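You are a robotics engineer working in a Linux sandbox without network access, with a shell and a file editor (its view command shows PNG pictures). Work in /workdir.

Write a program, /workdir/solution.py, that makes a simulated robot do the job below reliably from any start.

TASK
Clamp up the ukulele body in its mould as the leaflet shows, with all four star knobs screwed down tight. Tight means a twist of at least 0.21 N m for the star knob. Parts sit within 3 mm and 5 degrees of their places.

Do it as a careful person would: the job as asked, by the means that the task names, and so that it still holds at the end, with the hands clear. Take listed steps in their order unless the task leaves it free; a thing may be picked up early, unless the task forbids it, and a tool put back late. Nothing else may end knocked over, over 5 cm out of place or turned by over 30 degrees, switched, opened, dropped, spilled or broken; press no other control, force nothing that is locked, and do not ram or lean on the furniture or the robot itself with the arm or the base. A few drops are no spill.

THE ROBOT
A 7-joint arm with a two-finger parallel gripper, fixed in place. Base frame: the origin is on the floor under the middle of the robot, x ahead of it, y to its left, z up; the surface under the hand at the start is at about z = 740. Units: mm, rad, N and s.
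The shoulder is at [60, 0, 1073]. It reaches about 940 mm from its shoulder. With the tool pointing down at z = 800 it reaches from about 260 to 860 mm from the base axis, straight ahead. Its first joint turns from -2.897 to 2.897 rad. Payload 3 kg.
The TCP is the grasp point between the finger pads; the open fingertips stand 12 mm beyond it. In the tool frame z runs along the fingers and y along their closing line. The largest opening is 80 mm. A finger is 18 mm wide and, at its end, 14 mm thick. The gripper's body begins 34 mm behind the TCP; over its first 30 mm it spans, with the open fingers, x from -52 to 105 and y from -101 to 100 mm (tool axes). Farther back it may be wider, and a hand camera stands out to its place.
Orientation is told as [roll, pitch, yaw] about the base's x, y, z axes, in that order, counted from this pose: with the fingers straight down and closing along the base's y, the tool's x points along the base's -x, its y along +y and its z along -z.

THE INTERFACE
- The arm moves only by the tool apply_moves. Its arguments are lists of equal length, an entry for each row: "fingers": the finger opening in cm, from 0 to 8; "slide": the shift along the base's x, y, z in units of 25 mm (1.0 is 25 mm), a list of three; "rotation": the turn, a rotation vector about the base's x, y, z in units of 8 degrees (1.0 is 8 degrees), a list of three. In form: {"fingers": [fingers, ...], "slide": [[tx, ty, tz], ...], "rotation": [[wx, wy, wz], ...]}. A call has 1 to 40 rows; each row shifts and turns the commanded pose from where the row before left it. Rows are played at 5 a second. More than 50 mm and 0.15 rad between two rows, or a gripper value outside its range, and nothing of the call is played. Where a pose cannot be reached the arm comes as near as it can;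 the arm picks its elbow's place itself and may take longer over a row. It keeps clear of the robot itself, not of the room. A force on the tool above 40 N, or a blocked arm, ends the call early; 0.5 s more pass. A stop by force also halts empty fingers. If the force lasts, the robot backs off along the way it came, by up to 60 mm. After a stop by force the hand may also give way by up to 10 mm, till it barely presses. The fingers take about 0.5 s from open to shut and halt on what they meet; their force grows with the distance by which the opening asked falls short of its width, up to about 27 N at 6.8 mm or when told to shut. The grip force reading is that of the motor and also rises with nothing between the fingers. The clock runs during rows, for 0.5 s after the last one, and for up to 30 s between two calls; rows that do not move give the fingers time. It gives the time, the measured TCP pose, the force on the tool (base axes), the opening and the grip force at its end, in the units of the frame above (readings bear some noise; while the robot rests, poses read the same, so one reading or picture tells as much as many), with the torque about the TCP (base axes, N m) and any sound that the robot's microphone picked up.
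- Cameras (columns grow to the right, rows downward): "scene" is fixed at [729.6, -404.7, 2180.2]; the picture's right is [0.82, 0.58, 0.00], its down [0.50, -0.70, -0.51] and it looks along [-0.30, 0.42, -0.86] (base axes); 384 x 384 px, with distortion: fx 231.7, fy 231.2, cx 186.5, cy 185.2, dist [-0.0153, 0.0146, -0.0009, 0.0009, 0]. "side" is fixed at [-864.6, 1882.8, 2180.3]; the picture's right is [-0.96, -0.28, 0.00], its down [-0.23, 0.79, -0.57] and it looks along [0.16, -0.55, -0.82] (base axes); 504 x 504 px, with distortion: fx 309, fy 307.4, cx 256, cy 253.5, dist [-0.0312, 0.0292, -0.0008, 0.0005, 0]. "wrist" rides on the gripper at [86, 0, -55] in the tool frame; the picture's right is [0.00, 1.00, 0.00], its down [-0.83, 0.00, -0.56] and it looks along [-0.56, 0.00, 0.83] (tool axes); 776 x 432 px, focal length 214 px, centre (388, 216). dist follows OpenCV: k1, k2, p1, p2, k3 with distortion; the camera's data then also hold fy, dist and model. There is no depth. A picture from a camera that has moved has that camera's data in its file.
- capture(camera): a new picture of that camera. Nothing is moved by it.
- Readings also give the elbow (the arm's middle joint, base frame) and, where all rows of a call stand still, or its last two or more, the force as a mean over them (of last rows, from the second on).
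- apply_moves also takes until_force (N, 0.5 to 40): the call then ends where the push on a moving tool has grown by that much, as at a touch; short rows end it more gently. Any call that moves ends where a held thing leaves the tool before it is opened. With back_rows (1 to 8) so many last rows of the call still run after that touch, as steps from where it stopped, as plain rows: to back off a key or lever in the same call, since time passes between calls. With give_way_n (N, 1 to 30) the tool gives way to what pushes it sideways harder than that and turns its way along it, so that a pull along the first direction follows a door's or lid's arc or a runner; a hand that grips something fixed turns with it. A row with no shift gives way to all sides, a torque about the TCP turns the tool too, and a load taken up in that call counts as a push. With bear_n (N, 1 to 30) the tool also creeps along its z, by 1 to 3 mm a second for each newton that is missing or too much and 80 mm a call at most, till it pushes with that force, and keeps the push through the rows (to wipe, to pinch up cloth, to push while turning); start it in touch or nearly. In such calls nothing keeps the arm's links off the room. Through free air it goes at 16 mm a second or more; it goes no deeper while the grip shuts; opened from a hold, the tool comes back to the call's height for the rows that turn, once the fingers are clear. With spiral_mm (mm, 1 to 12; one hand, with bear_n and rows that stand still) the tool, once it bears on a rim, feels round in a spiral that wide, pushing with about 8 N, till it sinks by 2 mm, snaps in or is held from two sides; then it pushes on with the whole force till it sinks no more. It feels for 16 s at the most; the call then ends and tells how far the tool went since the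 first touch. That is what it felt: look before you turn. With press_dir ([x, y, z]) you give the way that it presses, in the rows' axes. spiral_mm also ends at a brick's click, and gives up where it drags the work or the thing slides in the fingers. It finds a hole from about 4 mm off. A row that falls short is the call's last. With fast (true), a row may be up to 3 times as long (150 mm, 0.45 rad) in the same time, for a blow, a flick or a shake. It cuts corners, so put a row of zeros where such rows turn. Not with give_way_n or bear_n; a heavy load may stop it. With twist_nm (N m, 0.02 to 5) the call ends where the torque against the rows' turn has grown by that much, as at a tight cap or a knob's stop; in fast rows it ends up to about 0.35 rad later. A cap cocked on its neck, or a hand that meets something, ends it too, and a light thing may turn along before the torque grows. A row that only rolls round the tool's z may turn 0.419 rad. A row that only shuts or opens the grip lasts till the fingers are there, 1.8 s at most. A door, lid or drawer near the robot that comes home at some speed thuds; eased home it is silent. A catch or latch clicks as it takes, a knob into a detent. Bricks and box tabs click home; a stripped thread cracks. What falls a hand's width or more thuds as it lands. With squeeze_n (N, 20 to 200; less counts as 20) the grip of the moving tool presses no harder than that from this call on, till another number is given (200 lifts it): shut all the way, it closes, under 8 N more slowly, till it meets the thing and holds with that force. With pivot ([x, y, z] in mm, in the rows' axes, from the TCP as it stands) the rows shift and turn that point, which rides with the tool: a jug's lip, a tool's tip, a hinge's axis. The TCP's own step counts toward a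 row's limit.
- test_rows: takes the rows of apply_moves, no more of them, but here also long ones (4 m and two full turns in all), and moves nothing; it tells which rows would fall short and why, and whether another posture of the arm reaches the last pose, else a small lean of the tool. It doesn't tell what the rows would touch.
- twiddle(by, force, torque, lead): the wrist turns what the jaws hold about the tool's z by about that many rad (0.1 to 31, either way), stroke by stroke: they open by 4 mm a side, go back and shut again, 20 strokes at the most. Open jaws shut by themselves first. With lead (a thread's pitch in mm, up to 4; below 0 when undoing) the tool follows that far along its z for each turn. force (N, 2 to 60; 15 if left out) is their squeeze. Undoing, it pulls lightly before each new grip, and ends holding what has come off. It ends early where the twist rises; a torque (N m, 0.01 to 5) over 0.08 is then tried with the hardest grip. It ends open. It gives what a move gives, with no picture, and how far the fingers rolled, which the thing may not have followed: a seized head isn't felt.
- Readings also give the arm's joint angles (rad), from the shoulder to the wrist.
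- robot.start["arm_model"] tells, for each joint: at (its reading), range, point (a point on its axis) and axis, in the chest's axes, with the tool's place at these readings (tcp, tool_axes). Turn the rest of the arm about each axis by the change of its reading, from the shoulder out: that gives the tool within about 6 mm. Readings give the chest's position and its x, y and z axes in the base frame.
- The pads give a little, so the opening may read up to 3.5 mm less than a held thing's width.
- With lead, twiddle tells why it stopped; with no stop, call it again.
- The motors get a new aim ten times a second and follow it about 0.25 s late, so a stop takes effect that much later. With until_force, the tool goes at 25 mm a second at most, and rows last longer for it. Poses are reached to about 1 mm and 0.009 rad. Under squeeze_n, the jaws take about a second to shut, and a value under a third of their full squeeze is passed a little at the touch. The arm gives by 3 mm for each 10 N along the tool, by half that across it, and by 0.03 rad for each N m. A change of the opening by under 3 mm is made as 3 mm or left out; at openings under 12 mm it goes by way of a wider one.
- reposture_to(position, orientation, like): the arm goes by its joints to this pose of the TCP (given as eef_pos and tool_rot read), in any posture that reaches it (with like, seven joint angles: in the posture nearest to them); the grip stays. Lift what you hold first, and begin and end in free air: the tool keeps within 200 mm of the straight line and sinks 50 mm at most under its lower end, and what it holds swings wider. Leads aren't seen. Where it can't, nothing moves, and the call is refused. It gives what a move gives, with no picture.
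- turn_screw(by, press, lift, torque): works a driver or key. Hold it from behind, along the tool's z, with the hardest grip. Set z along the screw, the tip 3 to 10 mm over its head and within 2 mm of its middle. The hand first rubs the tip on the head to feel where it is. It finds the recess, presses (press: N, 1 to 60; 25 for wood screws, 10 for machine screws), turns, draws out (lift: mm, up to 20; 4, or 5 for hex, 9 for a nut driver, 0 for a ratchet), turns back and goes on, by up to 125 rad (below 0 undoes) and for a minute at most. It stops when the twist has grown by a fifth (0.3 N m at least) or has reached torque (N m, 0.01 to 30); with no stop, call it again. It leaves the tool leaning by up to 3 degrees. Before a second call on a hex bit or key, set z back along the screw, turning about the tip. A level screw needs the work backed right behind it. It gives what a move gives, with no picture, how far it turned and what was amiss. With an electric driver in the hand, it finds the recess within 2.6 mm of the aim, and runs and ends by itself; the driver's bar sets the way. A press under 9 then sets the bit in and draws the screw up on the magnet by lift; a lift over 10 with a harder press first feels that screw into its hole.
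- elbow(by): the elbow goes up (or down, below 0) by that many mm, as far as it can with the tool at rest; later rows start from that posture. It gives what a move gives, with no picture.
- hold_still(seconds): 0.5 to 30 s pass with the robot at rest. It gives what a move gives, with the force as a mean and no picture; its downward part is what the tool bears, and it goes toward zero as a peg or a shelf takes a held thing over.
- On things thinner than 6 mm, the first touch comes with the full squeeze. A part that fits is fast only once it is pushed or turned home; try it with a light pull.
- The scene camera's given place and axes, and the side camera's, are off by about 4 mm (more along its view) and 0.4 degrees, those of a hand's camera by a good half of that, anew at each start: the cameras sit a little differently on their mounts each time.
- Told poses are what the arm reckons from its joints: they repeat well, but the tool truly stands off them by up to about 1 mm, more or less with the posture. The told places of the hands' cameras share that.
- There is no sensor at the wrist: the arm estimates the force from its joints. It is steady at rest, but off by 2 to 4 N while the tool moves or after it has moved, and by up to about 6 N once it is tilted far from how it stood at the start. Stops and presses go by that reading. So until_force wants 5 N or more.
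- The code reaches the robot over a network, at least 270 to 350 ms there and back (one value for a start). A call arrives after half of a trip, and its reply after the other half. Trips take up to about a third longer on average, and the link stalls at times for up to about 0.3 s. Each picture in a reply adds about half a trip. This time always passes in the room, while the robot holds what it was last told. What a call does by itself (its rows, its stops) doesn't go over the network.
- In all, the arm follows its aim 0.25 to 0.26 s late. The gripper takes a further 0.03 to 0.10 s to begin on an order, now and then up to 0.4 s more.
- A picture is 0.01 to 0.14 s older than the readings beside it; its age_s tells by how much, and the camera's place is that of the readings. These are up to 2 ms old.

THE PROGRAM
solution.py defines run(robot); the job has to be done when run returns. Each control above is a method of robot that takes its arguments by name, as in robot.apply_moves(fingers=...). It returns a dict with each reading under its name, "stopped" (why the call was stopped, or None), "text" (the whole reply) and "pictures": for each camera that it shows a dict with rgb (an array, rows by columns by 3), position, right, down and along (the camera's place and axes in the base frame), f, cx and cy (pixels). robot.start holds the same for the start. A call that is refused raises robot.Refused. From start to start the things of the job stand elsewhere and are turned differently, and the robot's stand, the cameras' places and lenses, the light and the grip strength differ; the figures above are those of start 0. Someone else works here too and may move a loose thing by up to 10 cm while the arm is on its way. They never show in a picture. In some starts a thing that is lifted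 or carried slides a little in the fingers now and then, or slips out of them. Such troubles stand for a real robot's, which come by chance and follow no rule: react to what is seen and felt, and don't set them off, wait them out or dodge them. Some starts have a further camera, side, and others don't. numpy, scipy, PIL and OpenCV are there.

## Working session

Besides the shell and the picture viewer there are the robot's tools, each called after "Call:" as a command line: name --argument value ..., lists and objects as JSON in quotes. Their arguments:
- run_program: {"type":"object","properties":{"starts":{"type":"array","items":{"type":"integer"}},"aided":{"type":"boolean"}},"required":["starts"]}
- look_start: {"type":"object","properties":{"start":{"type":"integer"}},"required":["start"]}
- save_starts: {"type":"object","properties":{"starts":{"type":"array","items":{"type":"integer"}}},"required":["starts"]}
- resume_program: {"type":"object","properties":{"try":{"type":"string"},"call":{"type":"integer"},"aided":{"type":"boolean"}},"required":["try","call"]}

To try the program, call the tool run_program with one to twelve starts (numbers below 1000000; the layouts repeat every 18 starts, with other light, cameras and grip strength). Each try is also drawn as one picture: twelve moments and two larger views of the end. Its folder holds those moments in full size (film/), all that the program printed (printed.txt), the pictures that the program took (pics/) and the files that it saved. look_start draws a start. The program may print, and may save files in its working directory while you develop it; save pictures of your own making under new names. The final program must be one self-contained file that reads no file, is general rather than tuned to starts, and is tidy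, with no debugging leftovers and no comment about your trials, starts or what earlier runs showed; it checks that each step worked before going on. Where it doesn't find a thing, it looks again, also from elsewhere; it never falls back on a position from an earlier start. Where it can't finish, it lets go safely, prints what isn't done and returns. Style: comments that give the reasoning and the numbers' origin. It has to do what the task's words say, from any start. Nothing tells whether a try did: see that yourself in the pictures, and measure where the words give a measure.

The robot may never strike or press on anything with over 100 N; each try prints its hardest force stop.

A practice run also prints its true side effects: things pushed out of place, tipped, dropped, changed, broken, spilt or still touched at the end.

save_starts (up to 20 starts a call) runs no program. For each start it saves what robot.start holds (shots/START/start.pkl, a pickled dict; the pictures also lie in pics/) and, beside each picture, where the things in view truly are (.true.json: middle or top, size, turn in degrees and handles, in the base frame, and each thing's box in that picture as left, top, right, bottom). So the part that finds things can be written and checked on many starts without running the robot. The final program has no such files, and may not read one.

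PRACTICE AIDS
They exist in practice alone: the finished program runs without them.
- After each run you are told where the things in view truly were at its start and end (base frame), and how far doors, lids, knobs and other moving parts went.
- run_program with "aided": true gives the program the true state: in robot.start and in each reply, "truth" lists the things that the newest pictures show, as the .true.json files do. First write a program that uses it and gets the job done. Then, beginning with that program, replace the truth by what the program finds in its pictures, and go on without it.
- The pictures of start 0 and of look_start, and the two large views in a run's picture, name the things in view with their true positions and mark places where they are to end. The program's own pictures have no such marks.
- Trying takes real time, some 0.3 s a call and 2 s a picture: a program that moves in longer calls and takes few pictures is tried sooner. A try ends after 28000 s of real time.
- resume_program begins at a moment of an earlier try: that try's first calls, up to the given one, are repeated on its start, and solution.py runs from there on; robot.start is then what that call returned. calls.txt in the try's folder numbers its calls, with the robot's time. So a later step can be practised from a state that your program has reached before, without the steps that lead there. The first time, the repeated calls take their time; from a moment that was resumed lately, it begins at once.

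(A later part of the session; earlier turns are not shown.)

```bash
cd /workdir; cat dev/a_head.py dev/b_shape.py dev/c_parts.py
```

```text
import functools
import itertools

import cv2
import numpy as np
from scipy.interpolate import CubicSpline
from scipy.spatial.distance import cdist
from scipy.spatial.transform import Rotation

# ----------------------------------------------------------------------------
# Poses: 4 x 4 matrices, mm and rad
# ----------------------------------------------------------------------------
X, Y, Z = np.eye(3)
DOWN = np.diag([-1.0, 1.0, -1.0])       # the tool's axes when tool_rot reads zero
CORNERS = np.array(list(itertools.product((False, True), repeat=3)))
deg = np.radians


def unit(v):
    v = np.asarray(v, float)
    return v / np.maximum(np.linalg.norm(v, axis=-1, keepdims=True), 1e-12)


def rot(vector):
    return Rotation.from_rotvec(vector).as_matrix()


def rotvec(matrix):
    return Rotation.from_matrix(matrix).as_rotvec()


def squared(axes):
    """The rotation nearest to three rounded axes."""
    u, _, vt = np.linalg.svd(axes)
    return u @ vt


def pose(p=(0, 0, 0), R=None):
    T = np.eye(4)
    T[:3, 3] = p
    if R is not None:
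        T[:3, :3] = R
    return T


def flat(x, y, z, yaw=0.0):
    return pose((x, y, z), rot(Z * yaw))


def inv(T):
    return pose(-T[:3, :3].T @ T[:3, 3], T[:3, :3].T)


def carry(T, points):
    return np.asarray(points, float) @ T[:3, :3].T + T[:3, 3]


def shifted(T, by):
    return pose(T[:3, 3] + by, T[:3, :3])


def raised(T, by):
    return shifted(T, Z * by)


def nudged(T, step):
    """T after a shift step[:3] and a turn step[3:] about its own origin."""
    return pose(T[:3, 3] + step[:3], rot(step[3:]) @ T[:3, :3])


def gap(A, B):
    """The step that takes pose A to pose B."""
    return np.r_[B[:3, 3] - A[:3, 3], rotvec(B[:3, :3] @ A[:3, :3].T)]


def apart(A, B):
    """Distance and angle between two poses."""
    step = gap(A, B)
    return np.linalg.norm(step[:3]), np.linalg.norm(step[3:])


def yaw_of(T):
    return np.arctan2(T[1, 0], T[0, 0])


def wrap(angle):
    return (angle + np.pi) % (2 * np.pi) - np.pi


# ----------------------------------------------------------------------------
# Shapes: every thing is a stack of prisms
# ----------------------------------------------------------------------------
def circle(x, y, diameter, n=16):
    a = np.arange(n) * 2 * np.pi / n
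    return np.c_[x + diameter / 2 * np.cos(a), y + diameter / 2 * np.sin(a)]


def rectangle(x0, x1, y0, y1):
    return np.array([[x0, y0], [x1, y0], [x1, y1], [x0, y1]], float)


def anticlockwise(ring):
    ring = np.asarray(ring, float)
    nxt = np.roll(ring, -1, 0)
    return ring if np.sum(ring[:, 0] * nxt[:, 1] - ring[:, 1] * nxt[:, 0]) > 0 else ring[::-1]


class Prism:
    """An outline with holes, drawn up from z0 to z1. `lines` names the edges worth
    looking for in a picture: t(op), b(ottom), u(pright)."""

    def __init__(self, outline, z0, z1, holes=(), lines="tbu"):
        rings = [anticlockwise(outline)] + [anticlockwise(h)[::-1] for h in holes]
        self.z0, self.z1, self.lines = z0, z1, lines
        self.a = np.vstack(rings)
        self.d = np.vstack([np.roll(r, -1, 0) - r for r in rings])
        self.length = np.linalg.norm(self.d, axis=1)
        self.normal = unit(self.d[:, ::-1] * [1, -1])
        first = np.cumsum([0] + [len(r) for r in rings])
        self.before = np.concatenate([np.roll(np.arange(len(r)), 1) + k for r, k in zip(rings, first)])
        self.sharp = np.sum(self.normal * self.normal[self.before], 1) < np.cos(deg(50))
        self.low, self.high = np.r_[self.a.min(0), z0], np.r_[self.a.max(0), z1]
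        self.middle = (self.low + self.high) / 2

    def along_outline(self, spacing):
        ends = np.cumsum(self.length)
        count = max(4, int(ends[-1] / spacing))
        s = (np.arange(count) + 0.5) * ends[-1] / count
        k = np.searchsorted(ends, s)
        return self.a[k] + self.d[k] * (1 - (ends[k] - s) / self.length[k])[:, None], k

    def edges(self, eye, spacing):
        """Points on the edges that face the eye, their directions, the way out of the
        body at each, and whether it lies on the contour (only one of its faces shows)."""
        facing = np.sum((eye[:2] - self.a) * self.normal, 1) > 0
        xy, k = self.along_outline(spacing)
        rows = [np.zeros((0, 10))]
        for letter, z, up in (("t", self.z1, 1), ("b", self.z0, -1)):
            if letter in self.lines:
                cap = (eye[2] - z) * up > 0
                one = np.ones(len(k))
                row = np.c_[xy, z * one, unit(self.d[k]), 0 * one, self.normal[k], up * one, facing[k] != cap]
                rows.append(row[facing[k] | cap])
        if "u" in self.lines:
            contour = facing != facing[self.before]
            count = max(2, int((self.z1 - self.z0) / spacing))
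            z = self.z0 + (np.arange(count) + 0.5) / count * (self.z1 - self.z0)
            for i in np.flatnonzero(contour | (facing & self.sharp)):
                out = unit(self.normal[i] + self.normal[self.before[i]])
                row = np.tile(np.r_[self.a[i], 0, Z, out, 0, contour[i]], (count, 1))
                row[:, 2] = z
                rows.append(row)
        return np.vstack(rows)

    def covers(self, xy):
        """Which points lie within the outline (even-odd rule)."""
        dy = xy[:, None, 1] - self.a[:, 1]
        across = (dy < 0) != (dy < self.d[:, 1])
        slope = self.d[:, 0] / np.where(self.d[:, 1] == 0, 1, self.d[:, 1])
        return np.sum(across & (xy[:, None, 0] < self.a[:, 0] + dy * slope), 1) % 2 == 1

    def hides(self, points, eye):
        """Which points the prism hides from the eye."""
        ray = eye - points
        ray[np.abs(ray) < 1e-9] = 1e-9
        t0, t1 = (self.low - points) / ray, (self.high - points) / ray
        enter, leave = np.minimum(t0, t1).max(1), np.maximum(t0, t1).min(1)
        hidden = np.zeros(len(points), bool)
        near = np.flatnonzero((leave > np.maximum(enter, 0)) & (enter < 1))
        if len(near):
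            p, r = points[near], ray[near]
            wx, wy = self.a[:, 0] - p[:, :1], self.a[:, 1] - p[:, 1:2]
            det = r[:, :1] * self.d[:, 1] - r[:, 1:2] * self.d[:, 0] + 1e-12
            t = (wx * self.d[:, 1] - wy * self.d[:, 0]) / det
            s = (wx * r[:, 1:2] - wy * r[:, :1]) / det
            z = p[:, 2:] + t * r[:, 2:]
            wall = (t > 0) & (t < 1) & (s >= 0) & (s <= 1) & (z > self.z0) & (z < self.z1)
            middle = (np.maximum(enter[near], 0) + np.minimum(leave[near], 1)) / 2
            hidden[near] = wall.any(1) | self.covers((p + r * middle[:, None])[:, :2])
        return hidden

    def skin(self):
        """Points all over the prism, closer together than a fingertip is wide."""
        xy = np.vstack([self.along_outline(4.0)[0], self.a[self.sharp]])
        heights = np.linspace(self.z0, self.z1, int((self.z1 - self.z0) / 10) + 2)
        grid = np.mgrid[self.low[0]:self.high[0]:7, self.low[1]:self.high[1]:7].reshape(2, -1).T
        layers = [(xy, z) for z in heights] + [(grid[self.covers(grid)], z) for z in (self.z0, self.z1)]
        return np.vstack([np.c_[xy, np.full(len(xy), z)] for xy, z in layers])


def box(x0, x1, y0, y1, z0, z1, **more):
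    return Prism(rectangle(x0, x1, y0, y1), z0, z1, **more)


def brick(dx, dy, dz, **more):
    return box(-dx / 2, dx / 2, -dy / 2, dy / 2, -dz / 2, dz / 2, **more)


def hidden_by(bodies, points, eye):
    """Which points any of the (prisms, pose) pairs hides from the eye."""
    hidden = np.zeros(len(points), bool)
    for prisms, T in bodies:
        back = inv(T)
        local, local_eye = carry(back, points), carry(back, eye)
        for prism in prisms:
            hidden |= prism.hides(local, local_eye)
    return hidden


class Thing:
    """A shape and the pose at which it was last seen or left (None where that isn't known)."""

    def __init__(self, name, shape, T=None):
        self.name, self.shape, self.T = name, shape, T
        self.skin = np.vstack([prism.skin() for prism in shape])
        self.low, self.high = self.skin.min(0), self.skin.max(0)

    def bottom(self, T):
        return carry(T, self.skin)[:, 2].min()


# ----------------------------------------------------------------------------
# The kit, as measured from pictures. The mould's frame has its origin under the
# mould's middle at floor level, y towards TAIL and x towards the clamp bars.
# A part's own origin is its middle; sides and soundboard share the cavity's x, y.
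# ----------------------------------------------------------------------------
BENCH, BOARD, FLOOR, RIM = 740.0, 752.7, 762.4, 798.2      # tops of bench, workboard, cavity floor, mould
PIN_TOP, RIM_PIN_TOP, STUD_TOP = 776.4, 823.0, 846.0
SIDE_TOP = FLOOR + 50
BAR_TOP = SIDE_TOP + 2.5 + 16
BOARD_X, BOARD_Y = (-138.0, 232.0), 460.0
STUDS = [(x, y) for y in (56.0, -74.0) for x in (103.0, -103.0)]
NECK_PIN, TAIL_PIN, WAIST_PINS, RIM_PINS = -100.1, 104.1, -26.4, 134.0
# Half of the cavity's outline, from neck to tail.
CAVITY_POINTS = [(0, -117.2), (19.9, -116.4), (39.6, -111.5), (52.9, -102.9), (60.3, -89.9), (62.2, -77),
                 (60.3, -61.2), (54.4, -44.3), (51.1, -25), (54.7, -8.3), (64.7, 8), (76.3, 26.8), (83.2, 44.6),
                 (84.7, 60), (81.9, 78), (72.3, 95.4), (57.3, 107.3), (39.8, 113.6), (20, 116.6), (0, 117.2)]
POCKETS = [(50.6, -80.0), (43.2, -8.0), (73.3, 55.0)]      # inner end (x) and middle (y) of each


def body_outline(outwards=0.0, n=48):
    """The cavity's outline moved outwards; points 0 to n are its +x half."""
    half = np.array(CAVITY_POINTS, float)
    loop = np.vstack([half, half[-2::-1] * [-1, 1]])
    t = np.r_[0, np.cumsum(np.linalg.norm(np.diff(loop, axis=0), axis=1))]
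    spline, s = CubicSpline(t, loop, bc_type="periodic"), np.linspace(0, t[-1], 2 * n, endpoint=False)
    return spline(s) + outwards * unit(spline(s, 1))[:, ::-1] * [1, -1]


def mould_shape():
    cavity = body_outline()
    shape = [Prism(rectangle(-118, 118, -152, 152), BOARD, RIM, holes=[cavity], lines="t"),
             Prism(cavity, BOARD, FLOOR, lines="")]
    shape += [Prism(circle(x, y, 6, 8), RIM, STUD_TOP, lines="u") for x, y in STUDS]
    shape += [Prism(circle(0, y, 6, 8), RIM, RIM_PIN_TOP, lines="") for y in (-RIM_PINS, RIM_PINS)]
    pins = [(0, NECK_PIN), (0, TAIL_PIN), (25, WAIST_PINS), (-25, WAIST_PINS)]
    return shape + [Prism(circle(x, y, 4, 8), FLOOR, PIN_TOP, lines="") for x, y in pins]


def side_shape(hand):
    """A bent side for the +x (hand 1) or -x (hand -1) half: 2.4 thick, 0.5 inside the cavity."""
    outer, inner = body_outline(-0.5)[:49], body_outline(-2.9)[:49]
    outer[[0, -1], 0] = inner[[0, -1], 0] = 0.5
    shape = [Prism(np.vstack([outer, inner[::-1]]) * [hand, 1], -25, 25)]
    for x, y in POCKETS:
        for y0, y1, top in ((y - 7.5, y - 4, 23.9), (y + 4, y + 7.5, 23.9), (y - 4, y + 4, 14.4)):
            wall = np.interp([y0, y1], inner[:, 1], inner[:, 0]) + 0.5
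            outline = np.array([[x, y0], [wall[0], y0], [wall[1], y1], [x, y1]])
            shape.append(Prism(outline * [hand, 1], 8.2, top, lines="t" if top > 20 else ""))
    return shape


def soundboard_shape():
    half = body_outline(1.2)[:49]
    half = half[half[:, 0] > 15]
    half = np.vstack([[12, -145], [12, -118.1], half, [12, 118.1], [12, 145]])
    holes = [circle(0, -44, 44, 28), circle(0, RIM_PINS, 6.6, 12), circle(0, -RIM_PINS, 6.6, 12)]
    return [Prism(np.vstack([half, half[::-1] * [-1, 1]]), -1.25, 1.25, holes=holes, lines="t")]


MOULD = mould_shape()
WORKBOARD = [box(*BOARD_X, -BOARD_Y, BOARD_Y, BENCH, BOARD, lines="t")]
SOUNDBOARD = soundboard_shape()
BAR = [brick(234, 24, 16, holes=[circle(-103, 0, 7.8, 12), circle(103, 0, 7.8, 12)])]
WASHER = [Prism(circle(0, 0, 22, 24), -1.5, 1.5, holes=[circle(0, 0, 6.6, 12)])]

NECK_BLOCK = [brick(43.6, 21.7, 49, holes=[circle(0, 0, 6.6, 12)])]
TAIL_BLOCK = [brick(35.8, 14, 49, holes=[circle(0, 0, 6.4, 12)])]
SPREADER = [brick(95.6, 18.6, 24, holes=[circle(x, 0, 7, 12) for x in (-25, 25)])]
LOBES = 13.6 + 1.6 * np.cos(np.arange(36) * np.pi / 3)      # six lobes, one of them on the x axis
KNOB = [Prism(circle(0, 0, 2, 36) * LOBES[:, None], -2, 9.5, holes=[circle(0, 0, 6.2, 12)]),
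        Prism(circle(0, 0, 15.2), -9.5, -2, holes=[circle(0, 0, 6.2, 12)], lines="bu")]

# The hand, in the tool's frame. Its shadow is drawn a little large, to mask it in pictures.
HAND_SHADOW_FRAME = pose(R=np.c_[Y, Z, X])


def hand_shadow(opening):
    finger = np.array([[-1, 13], [15.5, 13], [16, -6], [30, -26], [32, -60], [4, -60], [4, -28], [8, -22],
                       [6, -10], [-1, -10]]) + [opening / 2, 0]
    return [Prism(finger, -10.5, 10.5), Prism(finger * [-1, 1], -10.5, 10.5), box(-104, 104, -100, -34, -22, 22)]


BAR_HOMES = [flat(x, 0, 786.7, np.pi / 2) for x in (157, 209)]
STANDS = [box(x - 17, x + 17, y - 8, y + 8, BOARD, 778.7, lines="") for x in (157, 209) for y in (-70, 70)]

# The leaflet is an A3 card that leans back at 62 degrees on a prop. It is a prism on its side:
# LEAFLET_FRAME takes it to a level frame under the middle of its foot, x towards its back.
LEAFLET = [Prism([[0, 2.5], [1, 2], [140, 264], [139, 264.5]], -210, 210),
           Prism([[2, 2], [190, 0], [140, 262]], -209, 209, lines="")]
LEAFLET_FRAME = pose(R=np.c_[X, Z, -Y])
```

```bash
cd /workdir; cat dev/c_zkit.py dev/d_vision.py
```

```text
# ----------------------------------------------------------------------------
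# The parts: where each waits, where it belongs and how it is held
# ----------------------------------------------------------------------------
class Grip:
    """The tool's pose in a part's frame, the width between the pads, and how much it is disliked."""

    def __init__(self, at, closing, width, approach=-Z, cost=0.0):
        y = unit(closing)
        self.T, self.width, self.cost = pose(at, np.c_[np.cross(y, approach), y, approach]), width, cost


def from_above(at, closing, width, cost=0.0, leans=(0,)):
    """Grips from above with the camera on either side, leaning about the closing line."""
    return [Grip(at, side * np.array(closing, float), width, rot(unit(closing) * deg(lean)) @ -Z, cost + abs(lean) / 10)
            for side in (1, -1) for lean in leans]


def turns(count, over=False):
    """The turns about z, and the flips, that leave a part looking the same."""
    return [pose(R=rot(Z * 2 * np.pi * k / count) @ flip)
            for k in range(count) for flip in ([np.eye(3), rot(X * np.pi)] if over else [np.eye(3)])]


class Part(Thing):
    """`home` and `seat` are in the mould's frame. `depth` is how far the part slides between
    meeting its pins or pocket and its seat; `over` is the height at which it is clear of all."""

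    def __init__(self, name, shape, home, seat, twins, grips, depth, over):
        super().__init__(name, shape)
        self.home, self.seat, self.twins, self.grips, self.depth, self.over = home, seat, twins, grips, depth, over
        self.held = None      # its pose in the tool's frame while it is in the hand


LEANS = (0, -12, 12, -24, 24)


def side(hand):
    # Held by its wall between two pockets, near its centre of mass. 14 mm of it stand out of the mould.
    wall = body_outline(-1.7)[:49]
    k = np.argmin(np.abs(wall[:, 1] - 20))
    along = wall[k + 1] - wall[k - 1]
    grips = from_above((hand * wall[k, 0], wall[k, 1], 26.5), (hand * along[1], -along[0], 0), 2.4)
    home = flat(0, -285, BOARD + 25, -np.pi / 2) @ flat(15 * hand, -1.1, 0)
    return Part("bent side", side_shape(hand), home, flat(0, 0, FLOOR + 25), turns(1), grips, RIM - FLOOR, 55)


def block(name, shape, y):
    # The fingers are wider than the gap to the wall allows, so they may sit off the middle.
    width = 2 * shape[0].high[0]
    grips = [g for off in (0, -4.5, 4.5) for g in from_above((0, off, 22), X, width, abs(off) / 10, LEANS)]
    return Part(name, shape, None, flat(0, y, FLOOR + 24.5), turns(2, True), grips, PIN_TOP - FLOOR, 62)


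def spreader():
    return Part("waist spreader", SPREADER, None, flat(0, WAIST_PINS, FLOOR + 12), turns(2, True),
                from_above((0, 0, 12), Y, 18.6, 0, LEANS), PIN_TOP - FLOOR, 62)


def brace(name, length, home, y):
    # The neck block is in the fingers' way at the medium brace's middle.
    grips = [g for off in (0, -34, 34) for g in from_above((off, 0, 5), Y, 7, abs(off) / 20, LEANS)]
    return Part(name, [brick(length, 7, 10)], home, flat(0, y, SIDE_TOP - 5.6), turns(2, True), grips, 9.5, 20)


def soundboard():
    # One finger goes into the sound hole and the other to the waist, where the two edges are nearest.
    # Each flat pad bridges a hollow edge and so stands off it a little.
    grips = []
    for hand in (1, -1):
        closing = unit([hand * 52.7, 11.5, 0])
        grips += from_above(np.array([0, -44, 7]) + 37.4 * closing, closing, 34.6, 0, (0, -12, 12))
    return Part("soundboard", SOUNDBOARD, flat(32, 268, 767.9, np.pi / 2), flat(0, 0, SIDE_TOP + 1.25), turns(1),
                grips, RIM_PIN_TOP - SIDE_TOP, 18)


def bar(home, y):
    grips = from_above((0, 0, 7.5), Y, 24, 0, (0,))
    return Part("clamp bar", BAR, home, flat(0, y, BAR_TOP - 8), turns(2, True), grips, STUD_TOP - BAR_TOP + 16, 40)


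def washer(k, x, y):
    grips = [g for a in range(0, 180, 30) for g in from_above((0, 0, 9), rot(Z * deg(a)) @ Y, 22)]
    return Part("washer", WASHER, flat(-58 + 70 * k, 382, 764.2), flat(x, y, BAR_TOP + 1.5), turns(12), grips,
                STUD_TOP - BAR_TOP, 24)


def knob(x, y):
    return Part("star knob", KNOB, None, flat(x, y, BAR_TOP + 3 + 9.5), turns(6), from_above((0, 0, 7), Y, 26.8),
                STUD_TOP - BAR_TOP - 3, 22)


def kit():
    """All parts, in the leaflet's order."""
    return ([side(1), side(-1), block("neck block", NECK_BLOCK, NECK_PIN), block("tail block", TAIL_BLOCK, TAIL_PIN),
             spreader(), brace("long brace", 160.5, flat(-33, -428, 765.8), 55),
             brace("short brace", 100, flat(147, -345, 765.8, np.pi / 2), -8),
             brace("medium brace", 115, flat(147, -428, 765.8), -80), soundboard(),
             bar(BAR_HOMES[0], 56), bar(BAR_HOMES[1], -74)]
            + [washer(k, *stud) for k, stud in enumerate(STUDS)] + [knob(*stud) for stud in STUDS])


# ----------------------------------------------------------------------------
# Seeing: shapes are fitted to the edges in the hand camera's pictures
# ----------------------------------------------------------------------------
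def lookup(image, pixels):
    """The image's values at any array of pixels; zero outside it."""
    listed = np.reshape(pixels, (-1, 2))
    # remap takes maps of limited size, so the points are folded into rows.
    folded = np.zeros((len(listed) // 1024 + 1, 1024, 2), np.float32)
    folded.reshape(-1, 2)[:len(listed)] = listed
    values = cv2.remap(np.ascontiguousarray(image), folded, None, cv2.INTER_LINEAR)
    return values.reshape((-1,) + image.shape[2:])[:len(listed)].reshape(np.shape(pixels)[:-1] + image.shape[2:])


class Mount:
    """The camera's pose on the tool. It starts as told and is then calibrated."""

    def __init__(self, picture, tool):
        self.T = inv(tool) @ pose(picture["position"], squared(np.c_[picture["right"], picture["down"], picture["along"]]))


class View:
    """A picture of the hand's camera, placed by the tool's reading: the camera's own told place
    is off by a further millimetre or two in the room's frame."""

    def __init__(self, picture, tool, opening, mount):
        self.rgb = np.asarray(picture["rgb"])
        image = self.rgb.astype(np.float32)
        # Brightness and grain differ between cameras: scale to one mean, smooth lightly.
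        self.image = cv2.GaussianBlur(image * (110.0 / image.mean()), (0, 0), 0.6)
        self.f, self.centre = picture["f"], np.array([picture["cx"], picture["cy"]])
        self.tool, self.opening, self.mount = tool, opening, mount

    @property
    def camera(self):
        return self.tool @ self.mount.T

    @property
    def eye(self):
        return self.camera[:3, 3]

    def project(self, points):
        c = carry(inv(self.camera), points)
        return self.centre + self.f * c[..., :2] / np.maximum(c[..., 2:], 1.0)

    def rays(self, pixels):
        xy = (np.asarray(pixels, float) - self.centre) / self.f
        return unit(np.concatenate([xy, np.ones_like(xy[..., :1])], -1)) @ self.camera[:3, :3].T

    def inside(self, pixels, margin=4):
        size = np.array(self.rgb.shape[1::-1])
        return np.all((pixels > margin) & (pixels < size - 1 - margin), -1)

    def hand(self):
        return [(hand_shadow(self.opening), self.tool @ HAND_SHADOW_FRAME)]

    def clear_of(self, bodies):
        """A mask of the pixels that show none of these bodies."""
        rows, columns = self.rgb.shape[:2]
        pixels = np.stack(np.meshgrid(np.arange(2, columns, 4), np.arange(2, rows, 4)), -1)
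        hidden = hidden_by(bodies, self.eye + 1000 * self.rays(pixels.reshape(-1, 2)), self.eye)
        mask = (~hidden).reshape(pixels.shape[:2]).astype(np.uint8)
        return cv2.erode(cv2.resize(mask, (columns, rows), interpolation=cv2.INTER_NEAREST),
                         np.ones((7, 7)), borderValue=0)

    def clear_of_hand(self):
        return self.clear_of(self.hand())


class Edges:
    """The visible edge points of a body in a view, with their normals in the picture."""

    def __init__(self, view, prisms, T, others=(), spacing=3.0, in_frame=True):
        eye = carry(inv(T), view.eye)
        parts = [prism.edges(eye, spacing) for prism in prisms]
        rows = np.vstack(parts)
        owner = np.repeat(np.arange(len(parts)), [len(p) for p in parts])
        if in_frame:      # else the picture's border and the hand are left to the caller
            keep = view.inside(view.project(carry(T, rows[:, :3])))
            rows, owner = rows[keep], owner[keep]
        # Sight is tested from just outside the edge, so that its own faces don't hide it.
        probe = rows[:, :3] + 0.15 * rows[:, 6:9] + 0.5 * unit(eye - rows[:, :3])
        bodies = [(prisms, T)] + list(others) + (view.hand() if in_frame else [])
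        keep = ~hidden_by(bodies, carry(T, probe), view.eye)
        rows, owner = rows[keep], owner[keep]
        points = carry(T, rows[:, :3])
        pixels = view.project(points)
        along = view.project(points + rows[:, 3:6] @ T[:3, :3].T) - pixels
        # An edge seen end on has no direction in the picture.
        keep = np.linalg.norm(along, axis=1) > 0.25 * view.f / np.linalg.norm(points - view.eye, axis=1)
        self.view, self.owner, self.rows = view, owner[keep], rows[keep]
        self.local, self.contour = rows[keep, :3], rows[keep, 9] > 0
        self.pixels, self.along = pixels[keep], unit(along[keep])
        normal = self.along[:, ::-1] * [1, -1]
        out = view.project(points[keep] + 0.3 * rows[keep, 6:9] @ T[:3, :3].T) - self.pixels
        self.normal = normal * np.where(np.sum(normal * out, 1) < 0, -1, 1)[:, None]

    def search(self, reach):
        """Finds the colour step nearest to each point, within `reach` pixels of it."""
        s = np.arange(-reach - 1, reach + 1.01, 0.5)
        line = self.pixels[:, None] + s[:, None] * self.normal[:, None]
        profile = sum(lookup(self.view.image, line + k * self.along[:, None]) for k in (-1.5, 0, 1.5)) / 3
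        step = np.linalg.norm(profile[:, 2:] - profile[:, :-2], axis=2)
        left, mid, right = step[:, :-2], step[:, 1:-1], step[:, 2:]
        s = s[2:-2]
        # Beyond some 25 grey levels a stronger step is no likelier to be the right one.
        score = np.tanh(mid / 25) * np.exp(-0.5 * (s / (0.7 * reach)) ** 2) * (mid >= left) * (mid > right)
        k = score.argmax(1)
        i = np.arange(len(k))
        bend = np.minimum(left[i, k] - 2 * mid[i, k] + right[i, k], -1e-6)
        self.offset = s[k] + np.clip(0.25 * (left[i, k] - right[i, k]) / bend, -0.5, 0.5)
        self.strength = np.clip((mid[i, k] - 3) / 12, 0, 1) * (score[i, k] > 0)
        self.found = self.pixels + self.offset[:, None] * self.normal
        return self

    def misfit(self, T):
        """Pixels from each point, with the body at T, to its step; and how that changes
        per mm that the point moves in the room."""
        camera = self.view.camera
        points = carry(T, self.local)
        c = carry(inv(camera), points)
        xy = c[:, :2] / c[:, 2:]
        error = np.sum((self.found - self.view.centre - self.view.f * xy) * self.normal, 1)
        slope = np.c_[self.normal, -np.sum(self.normal * xy, 1)] * self.view.f / c[:, 2:]
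        return error, slope @ camera[:3, :3].T, points

    def weights(self, error, reach):
        return self.strength * np.clip(1 - (error / (0.6 + 0.8 * reach)) ** 2, 0, 1) ** 2

    def agreeing(self):
        return (np.abs(self.offset) < 1.0) & (self.strength > 0.15)


def fit(views, prisms, T, spread, others=(), reaches=(5, 3, 2, 1.5), spacing=2.5, axes=np.eye(3)):
    """Moves a body from T till its edges lie on the pictures' colour steps. `spread` is how far
    it may stray: three shifts along the columns of `axes` and three turns about its middle.
    Returns the pose and the share of its visible edges that the pictures bear out."""
    middle = pose(prisms[0].middle)
    first, basis = T @ middle, np.kron(np.eye(2), axes)
    stiffness = basis @ np.diag(1 / np.maximum(spread, 1e-5) ** 2) @ basis.T
    for reach in reaches:
        seen = [Edges(view, prisms, T, others, spacing).search(reach) for view in views]
        for _ in range(2):
            centred = T @ middle
            H, g = stiffness.copy(), stiffness @ gap(centred, first)
            for edges in seen:
                error, slope, points = edges.misfit(T)
                J = np.c_[slope, np.cross(points - centred[:3, 3], slope)]
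                weight = edges.weights(error, reach)
                H += J.T @ (J * weight[:, None])
                g += J.T @ (weight * error)
            T = nudged(centred, np.linalg.solve(H, g)) @ inv(middle)
    return T, borne_out(views, prisms, T, others, spacing)


def borne_out(views, prisms, T, others=(), spacing=2.5):
    agreeing, total = 0, 5      # a handful of points proves nothing
    for view in views:
        edges = Edges(view, prisms, T, others, spacing).search(2)
        weight = np.where(edges.contour, 1.0, 0.5)
        agreeing, total = agreeing + weight @ edges.agreeing(), total + weight.sum()
    return agreeing / total


def calibrate(views, prisms, T, reaches=(10, 7, 5, 3, 2, 1.5, 1.5)):
    """Fits the camera's mount together with the place of a level body of known height. The views
    must be turned against each other, or a shift of the one can't be told from one of the other."""
    mount, T = views[0].mount, flat(T[0, 3], T[1, 3], 0, yaw_of(T))
    damping = 1 / np.r_[30, 30, 1e-5, 1e-5, 1e-5, 0.1, [5] * 3, [0.01] * 3] ** 2
    for reach in reaches:
        H, g = np.diag(damping), 0
        for view in views:
            edges = Edges(view, prisms, T, spacing=4.0).search(reach)
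            error, slope, points = edges.misfit(T)
            R = view.camera[:3, :3]
            J = np.c_[slope, np.cross(points - T[:3, 3], slope), -slope @ R, -np.cross(points - view.eye, slope) @ R]
            weight = edges.weights(error, reach)
            H += J.T @ (J * weight[:, None])
            g += J.T @ (weight * error)
        step = np.linalg.solve(H, g)
        T, mount.T = nudged(T, step[:6]), mount.T @ pose(step[6:9], rot(step[9:]))
    return T


class Grain:
    """How clearly and in which direction edges run in a view, with the angle doubled so that dark
    to light counts like light to dark. The edges of known bodies are rubbed out."""

    def __init__(self, view, known):
        gx, gy = (cv2.Sobel(view.image, -1, *d) / 4 for d in ((1, 0), (0, 1)))
        field = np.dstack([np.sum(gx * gx - gy * gy, 2), np.sum(2 * gx * gy, 2)])
        field /= np.linalg.norm(field, axis=2, keepdims=True) + 14 ** 2      # half strength at 14 grey levels
        self.view, self.shown = view, view.clear_of_hand.astype(np.float32)
        unexplained = view.clear_of_hand.copy()
        for k, (prisms, T) in enumerate(known):
            for pixel in Edges(view, prisms, T, known[:k] + known[k + 1:], 2.0).pixels:
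                cv2.circle(unexplained, tuple(np.round(pixel).astype(int).tolist()), 2, 0, -1)
        self.field, self.blurs = field * unexplained[..., None], {}

    def blurred(self, sigma):
        sigma = 1.4 ** round(np.log(max(sigma, 0.7)) / np.log(1.4))
        if sigma not in self.blurs:
            field = cv2.GaussianBlur(self.field, (0, 0), sigma) * float(np.hypot(1, sigma / 1.5))
            field /= np.maximum(np.linalg.norm(field, axis=2, keepdims=True), 1)
            self.blurs[sigma] = np.dstack([field, self.shown])
        return self.blurs[sigma]

    def match(self, prisms, T, shifts, cell):
        """For a body at T and each small shift of it: how well its edges follow the grain, summed,
        and how many of them are in sight."""
        view = self.view
        edges = Edges(view, prisms, T, spacing=1.5 * cell, in_frame=False)
        points = (carry(inv(view.camera) @ T, edges.local) + (shifts @ view.camera[:3, :3])[:, None]).astype(np.float32)
        pixels = points[..., :2] * (view.f / np.maximum(points[..., 2:], 1)) + view.centre.astype(np.float32)
        depth = np.linalg.norm(carry(T, prisms[0].middle) - view.eye)
        found = lookup(self.blurred(0.45 * cell * view.f / depth), pixels)
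        nx, ny = edges.normal.T
        weight = np.where(edges.contour, 1.0, 0.5)      # inner edges show only in some lights
        return (found[..., 0] @ (weight * (nx * nx - ny * ny)) + found[..., 1] @ (weight * 2 * nx * ny),
                found[..., 2] @ weight, weight.sum())


def sweep(grains, prisms, stances, spots, cell, most):
    """Tries a body in each stance (its pose over a spot) on each spot. Returns the best poses,
    none of them within three cells of a better one of the same slant."""
    found = []
    _, tile = np.unique(np.floor((spots - spots.min(0))[:, :2] / (30 * cell)), axis=0, return_inverse=True)
    for k in range(tile.max() + 1):      # within a tile the same edges are in sight
        some = spots[tile.ravel() == k]
        centre = some.mean(0)
        near = [g for g in grains if g.view.inside(g.view.project(some + stances[0][:3, :3] @ prisms[0].middle
                                                                  + stances[0][:3, 3])).any()]
        for stance in stances if near else ():
            sums = [g.match(prisms, shifted(stance, centre), some - centre, cell) for g in near]
            total, shown = (sum(s[i] for s in sums) for i in (0, 1))
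            score = total / (shown + 0.3 * max(s[2] for s in sums) + 1)
            for _ in range(2):
                best = score.argmax()
                found.append((score[best], shifted(stance, some[best])))
                score[np.linalg.norm(some - some[best], axis=1) < 6 * cell] = 0
    kept = []
    for score, T in sorted(found, key=lambda f: -f[0]):
        if all(np.linalg.norm(T[:3, 3] - K[:3, 3]) > 3 * cell or T[2, :3] @ K[2, :3] < 0.95 for K in kept):
            kept.append(T)
            if len(kept) == most:
                break
    return kept
```

```bash
cd /workdir; cat dev/e_arm.py dev/f_find.py dev/g_cell.py dev/h_job.py
```

```text
# ----------------------------------------------------------------------------
# The arm: what it reaches, what it would touch, and how it is moved
# ----------------------------------------------------------------------------
class Trouble(Exception):
    """A step didn't go as meant."""


class Chain:
    """The arm's joints, from robot.start["arm_model"]."""

    def __init__(self, start):
        model = start["arm_model"]
        chest = pose(start["chest position"], np.array(start["chest axes"]).T)
        self.rest, self.range = np.array(model["at"]), np.array(model["range"])
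        self.point = carry(chest, model["point"])
        self.axis = unit(model["axis"]) @ chest[:3, :3].T
        self.tool = chest @ pose(model["tcp"], squared(np.array(model["tool_axes"]).T))
        self.cross = np.array([np.cross(np.eye(3), a) for a in self.axis])
        self.shoulder = self.point[0]

    def forward(self, q):
        """The tool's pose, and each joint's point and axis."""
        turn = (q - self.rest)[:, None, None]
        steps = np.eye(3) + np.sin(turn) * self.cross + (1 - np.cos(turn)) * (self.cross @ self.cross)
        R, p = np.eye(3), np.zeros(3)
        points, axes = np.empty((7, 3)), np.empty((7, 3))
        for k in range(7):
            points[k], axes[k] = R @ self.point[k] + p, R @ self.axis[k]
            R = R @ steps[k]
            p = points[k] - R @ self.point[k]
        return pose(p, R) @ self.tool, points, axes

    def solve(self, T, q, lift=0.0):
        """Joint angles near q that reach T, or None. `lift` draws the elbow up on the way. A joint at
        its stop is left out, which near the base swings the elbow aside, as the robot does too.
        The last joint's stops are left to the caller."""
        low, high = np.r_[self.range[:6, 0] + 0.02, -np.inf], np.r_[self.range[:6, 1] - 0.02, np.inf]
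        for _ in range(50):
            tool, points, axes = self.forward(q)
            error = gap(tool, T) * np.repeat([1, 200], 3)      # a rad counts as 200 mm
            if np.linalg.norm(error) < 0.5:
                return q
            J, free = np.vstack([np.cross(axes, tool[:3, 3] - points).T, 200 * axes.T]), np.ones(7)
            for _ in range(2):
                inverse = (J * free).T @ np.linalg.inv((J * free) @ J.T + 50 * np.eye(6))
                step = inverse @ error - lift * free.min() * q[2] * (np.eye(7) - inverse @ J)[2]
                free = free * ~((q <= low) & (step < 0) | (q >= high) & (step > 0))
                if free.all():
                    break
            q = np.clip(q + step / max(1, np.abs(step).max() / 0.4), low, high)

    def roll_left(self, q):
        """How far the last joint is from its nearer stop."""
        return min(q[6] - self.range[6, 0], self.range[6, 1] - q[6])

    def posture(self, T):
        """The elbow-up posture for T, or None. Where the elbow has to swing aside it may go either
        way, so both must do; and the last joint keeps some play for an elbow that strays."""
        bearing = np.arctan2(T[1, 3], T[0, 3] - self.shoulder[0])
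        for swing in (0.3, -0.3):
            q = np.array([bearing - swing, 0.4, swing, 1.8, 0, 0.94, 0])
            q[6] = rotvec(self.forward(q)[0][:3, :3].T @ T[:3, :3])[2]
            q = self.solve(T, q, lift=0.5)
            if q is None:
                return None
            q[6] = self.range[6].mean() + wrap(q[6] - self.range[6].mean())
            if self.roll_left(q) < 0.25:
                return None
            if q[3] < self.range[3, 1] - 0.1:
                break
        return q

    def balls(self, q):
        """Wrist and forearm as balls (x, y, z, radius); the forearm bulges along the wrist's axis."""
        _, points, axes = self.forward(q)
        back = unit(points[3] - points[5])
        return np.array([np.r_[points[5] + along * back + aside * axes[5], radius] for along, aside, radius in
                         ((0, 0, 60), (0, 65, 55), (0, -65, 55), (80, 50, 55), (80, -50, 55), (170, 0, 75), (270, 0, 70))])


def hand_boxes(opening):
    """The hand as rounded boxes (x0, x1, y0, y1, z0, z1, radius) in the tool's frame."""
    half = opening / 2
    finger = [(9, 14, -6, 12), (10, 22, -17, -6), (10.5, 28, -34, -17)]      # half width, thickness, z0, z1
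    return np.array([(-x, x, half, half + y, z0, z1, 0) for x, y, z0, z1 in finger]
                    + [(-x, x, -half - y, -half, z0, z1, 0) for x, y, z0, z1 in finger]
                    + [(-19, 19, -96, 96, -58, -39, 5), (-26, 26, -97, 97, -100, -62, 7),      # body
                       (-52, 0, -20, 20, -85, -45, 0), (21, 89, 0, 0, -63, -63, 17),           # its lug, the camera
                       (-30, 30, -40, 40, -130, -130, 35), (0, 0, 0, 0, -215, -150, 52)])      # flange, last joint


class Space:
    """What stands around, for telling how near the robot comes to it."""
    ROOMY = 20.0      # larger clearances aren't told apart

    def __init__(self, mould, things):
        self.to_mould = inv(mould)
        self.cloud = np.vstack([np.zeros((0, 3))] + [carry(t.T, t.skin) for t in things]).astype(np.float32)

    def ground(self, points):
        """The height of bench and workboard. The bench beyond the work isn't surveyed, so it is
        taken to be piled with things: low ones at the two ends, tall ones along the wall."""
        x, y, z = carry(self.to_mould, points).T
        level = np.where((x > BOARD_X[0]) & (x < BOARD_X[1]) & (np.abs(y) < BOARD_Y), BOARD, BENCH)
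        piles = np.max([70 * (y < -550), 20 * (y > 610), 80 * (x > 440), 220 * (x > 540)], 0)
        return level + piles + points[:, 2] - z

    def boxes_clear(self, T, boxes):
        low, high, radius = boxes[:, 0:6:2], boxes[:, 1:6:2], boxes[:, 6]
        corners = carry(T, np.where(CORNERS[:, None], low, high).reshape(-1, 3))
        clear = np.min(corners[:, 2] - self.ground(corners) - np.tile(radius, 8))
        local = (self.cloud - T[:3, 3].astype(np.float32)) @ T[:3, :3].astype(np.float32)
        reach = radius[:, None] + self.ROOMY
        for axis, (a, b) in enumerate(zip((low - reach).min(0), (high + reach).max(0))):
            local = local[(local[:, axis] > a) & (local[:, axis] < b)]
        out = np.maximum(np.maximum(low - local[:, None], local[:, None] - high), 0)
        return min(clear, np.min(np.sqrt(np.einsum("ijk,ijk->ij", out, out)) - radius, initial=self.ROOMY))

    def balls_clear(self, balls):
        under = balls[:, 2] - balls[:, 3]
        high = self.cloud[self.cloud[:, 2] > under.min() - self.ROOMY]
        away = cdist(high, balls[:, :3]) - balls[:, 3]
        return min(np.min(under - self.ground(balls[:, :3])), np.min(away, initial=self.ROOMY))

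    def hand_clear(self, tool, opening):
        return self.boxes_clear(tool, hand_boxes(opening))

    def thing_clear(self, thing, T):
        return self.boxes_clear(T, np.r_[np.c_[thing.low, thing.high].ravel(), 0][None])


def between(A, B, pace=35.0, spin=0.0):
    """Poses from A (left out) to B, a row apart. The turn about the vertical is made apart from
    the rest, so that a `spin` of a whole turn can send it the other way round."""
    turn = B[:3, :3] @ A[:3, :3].T
    yaw = np.arctan2(turn[1, 0] - turn[0, 1], turn[0, 0] + turn[1, 1])
    lean, way = rotvec(rot(-Z * yaw) @ turn), B[:3, 3] - A[:3, 3]
    yaw -= spin * np.sign(yaw)
    rows = int(max(np.linalg.norm(way), 250 * (abs(yaw) + np.linalg.norm(lean))) / pace) + 1
    return [pose(A[:3, 3] + t * way, rot(Z * yaw * t) @ rot(lean * t) @ A[:3, :3])
            for t in np.arange(1, rows + 1) / rows]


class Arm:
    def __init__(self, robot):
        self.robot, self.chain = robot, Chain(robot.start)
        self.note(robot.start)
        self.aim, self.fingers = self.tool, 80.0      # what the robot was last told
        picture = robot.start["pictures"]["wrist"]
        self.mount = Mount(picture, self.tool)
        self.first_view = View(picture, self.tool, self.opening, self.mount)

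    def note(self, reply):
        self.tool = pose(reply["eef_pos"], Rotation.from_euler("xyz", reply["tool_rot"]).as_matrix() @ DOWN)
        self.joints, self.force = np.array(reply["joint angles"]), np.array(reply["force"])
        self.opening, self.reply = reply["opening"], reply

    def rest(self):
        """Waits for the arm to settle: the wrist still turns a little after a move's reply."""
        self.note(self.robot.hold_still(seconds=0.5))

    def look(self):
        self.rest()
        return View(self.robot.capture(camera="wrist")["pictures"]["wrist"], self.tool, self.opening, self.mount)

    def play(self, poses, **options):
        """Goes through the poses, a row each. Returns why the robot stopped short, if it did."""
        for first in range(0, len(poses), 40):
            rows = poses[first:first + 40]
            steps = np.array([gap(A, B) for A, B in zip([self.aim] + rows, rows)])
            self.note(self.robot.apply_moves(fingers=[self.fingers / 10] * len(rows), slide=(steps[:, :3] / 25).tolist(),
                                             rotation=(steps[:, 3:] / deg(8)).tolist(), **options))
            self.aim = rows[-1]
            if self.reply["stopped"]:
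                self.aim = self.tool
                return self.reply["stopped"]

    def glide(self, poses):
        """Moves through free air."""
        stopped = self.play(poses + poses[-1:] * 2)
        off, turned = apart(self.aim, self.tool)
        # A landing has a lasting error of up to 1.5 mm and a chance one of 0.3 mm. Later steps
        # are counted from where the arm truly got, less some of the chance.
        self.aim = nudged(self.aim, gap(self.aim, self.tool) * (1 if off > 0.8 or turned > 0.006 else 0.6))
        if stopped or off > 6 or turned > 0.05:
            raise Trouble(stopped or "the arm didn't get where it was sent")

    def line(self, goal, pace=20.0):
        self.glide(between(self.aim, goal, pace))

    def set_fingers(self, opening):
        self.fingers = opening
        self.play([self.aim])

    def clearances(self, poses, q, space, opening, load=None):
        """The clearance at each pose, ending with a negative one at the first that can't be reached."""
        for T in poses:
            q = self.chain.solve(T, q)
            if q is None or self.chain.roll_left(q) < 0.03:
                yield -100.0
                return
            yield min(space.hand_clear(T, opening), space.balls_clear(self.chain.balls(q)),
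                      space.thing_clear(load, T @ load.held) if load else space.ROOMY)

    def route(self, goal, space, load=None):
        """Rows to the goal: straight up, across and straight down, as low as is clear by 12 mm."""
        start, opening = self.aim, max(self.opening, self.fingers)
        end = self.chain.posture(goal)
        if end is None:
            return None
        at_start, at_goal = (next(self.clearances([T], q, space, opening, load))
                             for T, q in ((start, self.joints), (goal, end)))
        top = max(start[2, 3], goal[2, 3])
        for rise, inwards, spin in itertools.product((0, 25, 55, 90, 140, 210), (0, 130), (0, 2 * np.pi)):
            A, B = (raised(T, top + rise - T[2, 3]) for T in (start, goal))
            up, across, down = between(start, A), between(A, B, spin=spin), between(B, goal)
            if inwards:      # bow the way in towards the robot, around the leaflet
                bow = inwards * np.sin(np.pi * np.arange(1, len(across) + 1) / len(across))
                across = [shifted(T, -by * unit(T[:3, 3] * [1, 1, 0])) for T, by in zip(across, bow)]
                across = [T for a, b in zip([A] + across, across) for T in between(a, b)]
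            needed = [min(12, at_start - 1)] * len(up) + [12] * (len(across) - 1) + [min(12, at_goal - 1)] * (len(down) + 1)
            rows = up + across + down
            if all(c >= n for c, n in zip(self.clearances(rows, self.joints, space, opening, load), needed)):
                return rows

    def travel(self, goal, space, load=None):
        rows = self.route(goal, space, load)
        if rows is None:
            raise Trouble("no clear way for the arm")
        self.follow(rows)

    def follow(self, rows):
        """Goes a route, and brings back up an elbow that was swung aside near the base."""
        self.glide(rows)
        if abs(self.joints[2]) > 0.5 and self.joints[3] < 2.8:
            self.note(self.robot.elbow(by=300))
            self.aim = self.tool


def find_leaflet(views, mould, others):
    """Tries places behind the workboard for the one where the card's front is paler (bluer) just
    within its border than just outside it. Returns the fitted pose, or None."""
    up = unit([139, 0, 262])
    flank = np.linspace(10, 200, 8)[:, None] * up
    border = np.vstack([np.linspace(-200, 200, 16)[:, None] * Y, flank + 210 * Y, flank - 210 * Y]) + 2.5 * Z
    inwards = np.repeat([up, -Y, Y], [16, 8, 8], 0)
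    spots = np.array([(x, y, BENCH) for x in range(190, 440, 6) for y in range(-220, 260, 8)])
    masks = [view.clear_of(view.hand() + others) for view in views]
    best, found = 0.25, None
    for yaw in deg(np.arange(-30, 31, 2)):
        total, count = 0, 0
        for view, mask in zip(views, masks):
            inner, outer = (view.project(carry(mould, spots[:, None] + (border + by * inwards) @ rot(Z * yaw).T))
                            for by in (5, -7))
            seen = lookup(mask, inner) * lookup(mask, outer)
            step = lookup(view.image[..., 2], inner) - lookup(view.image[..., 2], outer)
            total, count = total + np.sum(np.tanh(step / 60) * seen, 1), count + seen.sum(1)
        score = total / (count + 15)
        if score.max() > best:
            best, found = score.max(), mould @ flat(*spots[score.argmax()], yaw) @ LEAFLET_FRAME
    if found is not None:
        return fit(views, LEAFLET, found, [10, 10, 0.3, 0, 0, 0.05], others, spacing=8)[0]


# ----------------------------------------------------------------------------
# The workplace: where things are, and looking at them
# ----------------------------------------------------------------------------
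class Workplace:
    def __init__(self, robot):
        self.arm = Arm(robot)
        self.mould = Thing("mould", MOULD)
        self.board = Thing("workboard", WORKBOARD + STANDS)
        self.leaflet = Thing("leaflet", LEAFLET)
        self.parts = []
        self.load = None      # the part in the hand

    def things(self, without=()):
        return [t for t in [self.mould, self.board, self.leaflet] + self.parts
                if t.T is not None and t is not self.load and t not in without]

    def space(self, *without):
        return Space(self.mould.T, self.things(without))

    def screens(self, view, thing):
        """The bodies that may hide a thing in a view."""
        bodies = [(t.shape, t.T) for t in self.things([thing, self.board])]
        if self.load not in (None, thing):
            bodies.append((self.load.shape, view.tool @ self.load.held))
        return bodies

    def travel(self, goal):
        self.arm.travel(goal, self.space(), self.load)

    def look_at(self, spot, distance, turn=0.0, pitch=0.3):
        """A picture of a spot, with the camera facing `turn` away from the arm's own direction or
        as near to that as the arm can. At a pitch of 0.6 the camera looks straight down."""
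        outwards = np.arctan2(spot[1], spot[0] - self.arm.chain.shoulder[0])
        space = self.space()
        for further, less, aside in itertools.product((1, 1.4, 2), (0, 0.3, 0.6), (0, -0.5, 0.5, -1)):
            R = rot(Z * (outwards + turn + aside * np.copysign(1, turn))) @ rot(Y * (pitch - less)) @ DOWN
            camera = pose(R=R) @ self.arm.mount.T
            goal = pose(spot - camera[:3, 3] - further * distance * camera[:3, 2], R)
            rows = space.hand_clear(goal, 80) > 12 and self.arm.route(goal, space, self.load)
            if rows:
                self.arm.follow(rows)
                return self.arm.look()
        raise Trouble("no place to look from")

    def spot_mould(self):
        """Finds the mould roughly: in the first picture, else from high up on an arc over the bench."""
        view, plan = self.arm.first_view, Plan(np.eye(4), -200, 1000, -900, 900, 4.0)
        for bearing in (0, 0.7, -0.7, 1.4, -1.4, None):
            guesses = plan.match([view], MOULD[0], RIM, deg(np.arange(0, 360, 3)))
            T, share = max((fit([view], MOULD, T, [20, 20, 5, 0, 0, 0.1], reaches=(8, 5, 3, 2), spacing=5)
                            for _, T in guesses), key=lambda found: found[1])
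            if share > 0.75:
                return T
            if bearing is not None:
                self.arm.line(raised(self.arm.aim, max(0, 1130 - self.arm.aim[2, 3])))
                self.arm.line(flat(0, 0, 1130, bearing) @ pose((470, 0, 0), rot(Y * 0.25) @ DOWN), 35)
                view = self.arm.look()
        raise Trouble("the mould isn't to be seen")

    def survey(self):
        """Finds the mould and the leaflet, and calibrates the camera on the mould."""
        self.mould.T = self.board.T = self.spot_mould()
        # Till the leaflet is seen, it is taken to stand right behind the workboard.
        self.leaflet.T = self.mould.T @ flat(BOARD_X[1], 0, BENCH) @ LEAFLET_FRAME
        views = []
        for x, y, z, yaw, pitch in ((70, 0, 1010, 0, 0), (20, 0, 930, 0, 0.45), (0, 0, 930, 1.57, 0), (0, 0, 930, 2.8, 0),
                                    (0, 0, 930, -1.4, 0), (0, 0, 930, 0, -0.15)):
            goal = self.mould.T @ pose((x, y, z), rot(Z * yaw) @ rot(Y * pitch) @ DOWN)
            if self.arm.chain.posture(goal) is not None:
                self.travel(goal)
                views.append(self.arm.look())
        self.mould.T = self.board.T = M = calibrate(views, MOULD, self.mould.T)
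        if borne_out(views, MOULD, M) < 0.75:
            raise Trouble("the mould doesn't look as it should")
        bars = [(BAR, M @ place) for place in BAR_HOMES]
        found = find_leaflet([views[0], views[-1]], M, bars)
        self.leaflet.T = self.leaflet.T if found is None else found
        return views


def backed(tool, by):
    return shifted(tool, -by * tool[:3, 2])


class Job(Workplace):
    def __init__(self, robot):
        super().__init__(robot)
        self.parts = kit()

    def refit(self, part, views, spread=(3, 3, 1, 0.02, 0.02, 0.05)):
        T, share = fit(views, part.shape, part.T, spread, self.screens(views[-1], part))
        say(part.name, 'refit', gap(part.T, T) * [1, 1, 1, 57, 57, 57], share)
        part.T = T
        return share

    def choose(self, part):
        space, options = self.space(part), []
        seat = self.mould.T @ part.seat
        for grip, twin, goal_twin in itertools.product(part.grips, part.twins, part.twins):
            take, put = part.T @ twin @ grip.T, seat @ goal_twin @ grip.T
            if max(take[2, 2], put[2, 2]) < -0.7:
                options.append((grip, twin, goal_twin, take, put))
        cache, best = {}, None
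        def rate(T, opening):
            key = (T.round(1).tobytes(), T[:3, :3].round(2).tobytes())
            if key not in cache:
                q = self.arm.chain.posture(T)
                cache[key] = (-100, 0) if q is None else (next(self.arm.clearances([T], q, space, opening)), q[6])
            return cache[key]
        for grip, twin, goal_twin, take, put in options:
            (a, qa), (b, qb) = rate(take, max(13, grip.width + 9)), rate(put, max(13, grip.width + 5))
            cost = grip.cost + 6 / max(a, 0.01) + 6 / max(b, 0.01) + 0.1 * abs(qa - qb)
            if min(a, b) > 0.7 and (best is None or cost < best[0]):
                best = (cost, grip, twin, goal_twin, a, b)
        if best is None:
            raise Trouble("no grip")
        say(part.name, 'grip', best[1].T[:3, 3], best[1].T[:3, 1], 'cost/clear', best[0], best[4], best[5])
        part.T = part.T @ best[2]
        return best[1], part.seat @ best[3]

    def take(self, part, grip):
        arm = self.arm
        arm.fingers = 80
        self.travel(backed(part.T @ grip.T, 50))
        self.refit(part, [arm.look()])
        arm.set_fingers(max(13, grip.width + 9))
        arm.line(backed(part.T @ grip.T, 15))
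        stop = arm.play(between(arm.aim, part.T @ grip.T, 4), until_force=7)
        arm.set_fingers(0)
        say('gripped', stop, arm.opening, arm.force, gap(part.T @ grip.T, arm.tool) * [1, 1, 1, 57, 57, 57])
        part.held, self.load = inv(grip.T), part
        arm.line(raised(arm.aim, 30), 10)

    def see_load(self, view):
        part, tool = self.load, view.tool
        T, share = fit([view], part.shape, tool @ part.held, (2, 0.4, 2, 0.02, 0.06, 0.02), self.screens(view, part),
                       reaches=(6, 4, 2.5, 1.5), spacing=1.5, axes=tool[:3, :3])
        say('held', gap(part.held, inv(tool) @ T) * [1, 1, 1, 57, 57, 57], share)
        part.held = inv(tool) @ T

    def see_mould(self, view):
        T, share = fit([view], MOULD, self.mould.T, (1.5, 1.5, 1, 0.003, 0.003, 0.005), self.screens(view, self.mould),
                       reaches=(3, 2, 1.5), spacing=3)
        say('mould', gap(self.mould.T, T) * [1, 1, 1, 57, 57, 57], share)
        return T

    def put(self, part, grip, seat):
        arm = self.arm
        aside = -24 * Y if 'spreader' in part.name else 0 * Y
        self.travel(raised(self.mould.T @ shifted(seat, aside), part.over) @ inv(part.held))
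        view = arm.look()
        self.see_load(view)
        M = self.see_mould(view)
        goal = M @ seat @ inv(part.held)
        if 'spreader' in part.name:
            arm.line(shifted(raised(goal, 36), M[:3, :3] @ aside))
            say('slide', arm.play(between(arm.aim, raised(goal, 36), 3), until_force=8), arm.force)
        arm.line(raised(goal, part.depth + 3))
        for h in (part.depth - 3, 0.3 if part.name != 'washer' else 3):
            stop = arm.play(between(arm.aim, raised(goal, h), 2.5), until_force=7)
            say('down', h, stop and stop[:40], arm.force, (np.kron(np.eye(2), M[:3, :3].T) @ gap(raised(goal, h), arm.tool)) * [1, 1, 1, 57, 57, 57])
            if stop or part.name == 'star knob':
                break
        self.see_load(arm.look())
        if part.name == 'star knob':
            for k in range(4):
                r = arm.robot.twiddle(by=25, force=20, torque=0.3, lead=1.0)
                arm.note(r); arm.aim = arm.tool; arm.fingers = arm.opening
                say(r['text'][:330], arm.tool[:3, 3] - goal[:3, 3])
                if r['stopped']: break
        part.T, self.load = arm.tool @ part.held, None
        arm.set_fingers(max(13, grip.width + 5))
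        arm.line(backed(arm.aim, 45))
        arm.set_fingers(80)
        self.refit(part, [arm.look()], (2, 2, 3, 0.05, 0.05, 0.03))
        say('==', part.name, gap(seat, inv(M) @ part.T) * [1, 1, 1, 57, 57, 57])
```

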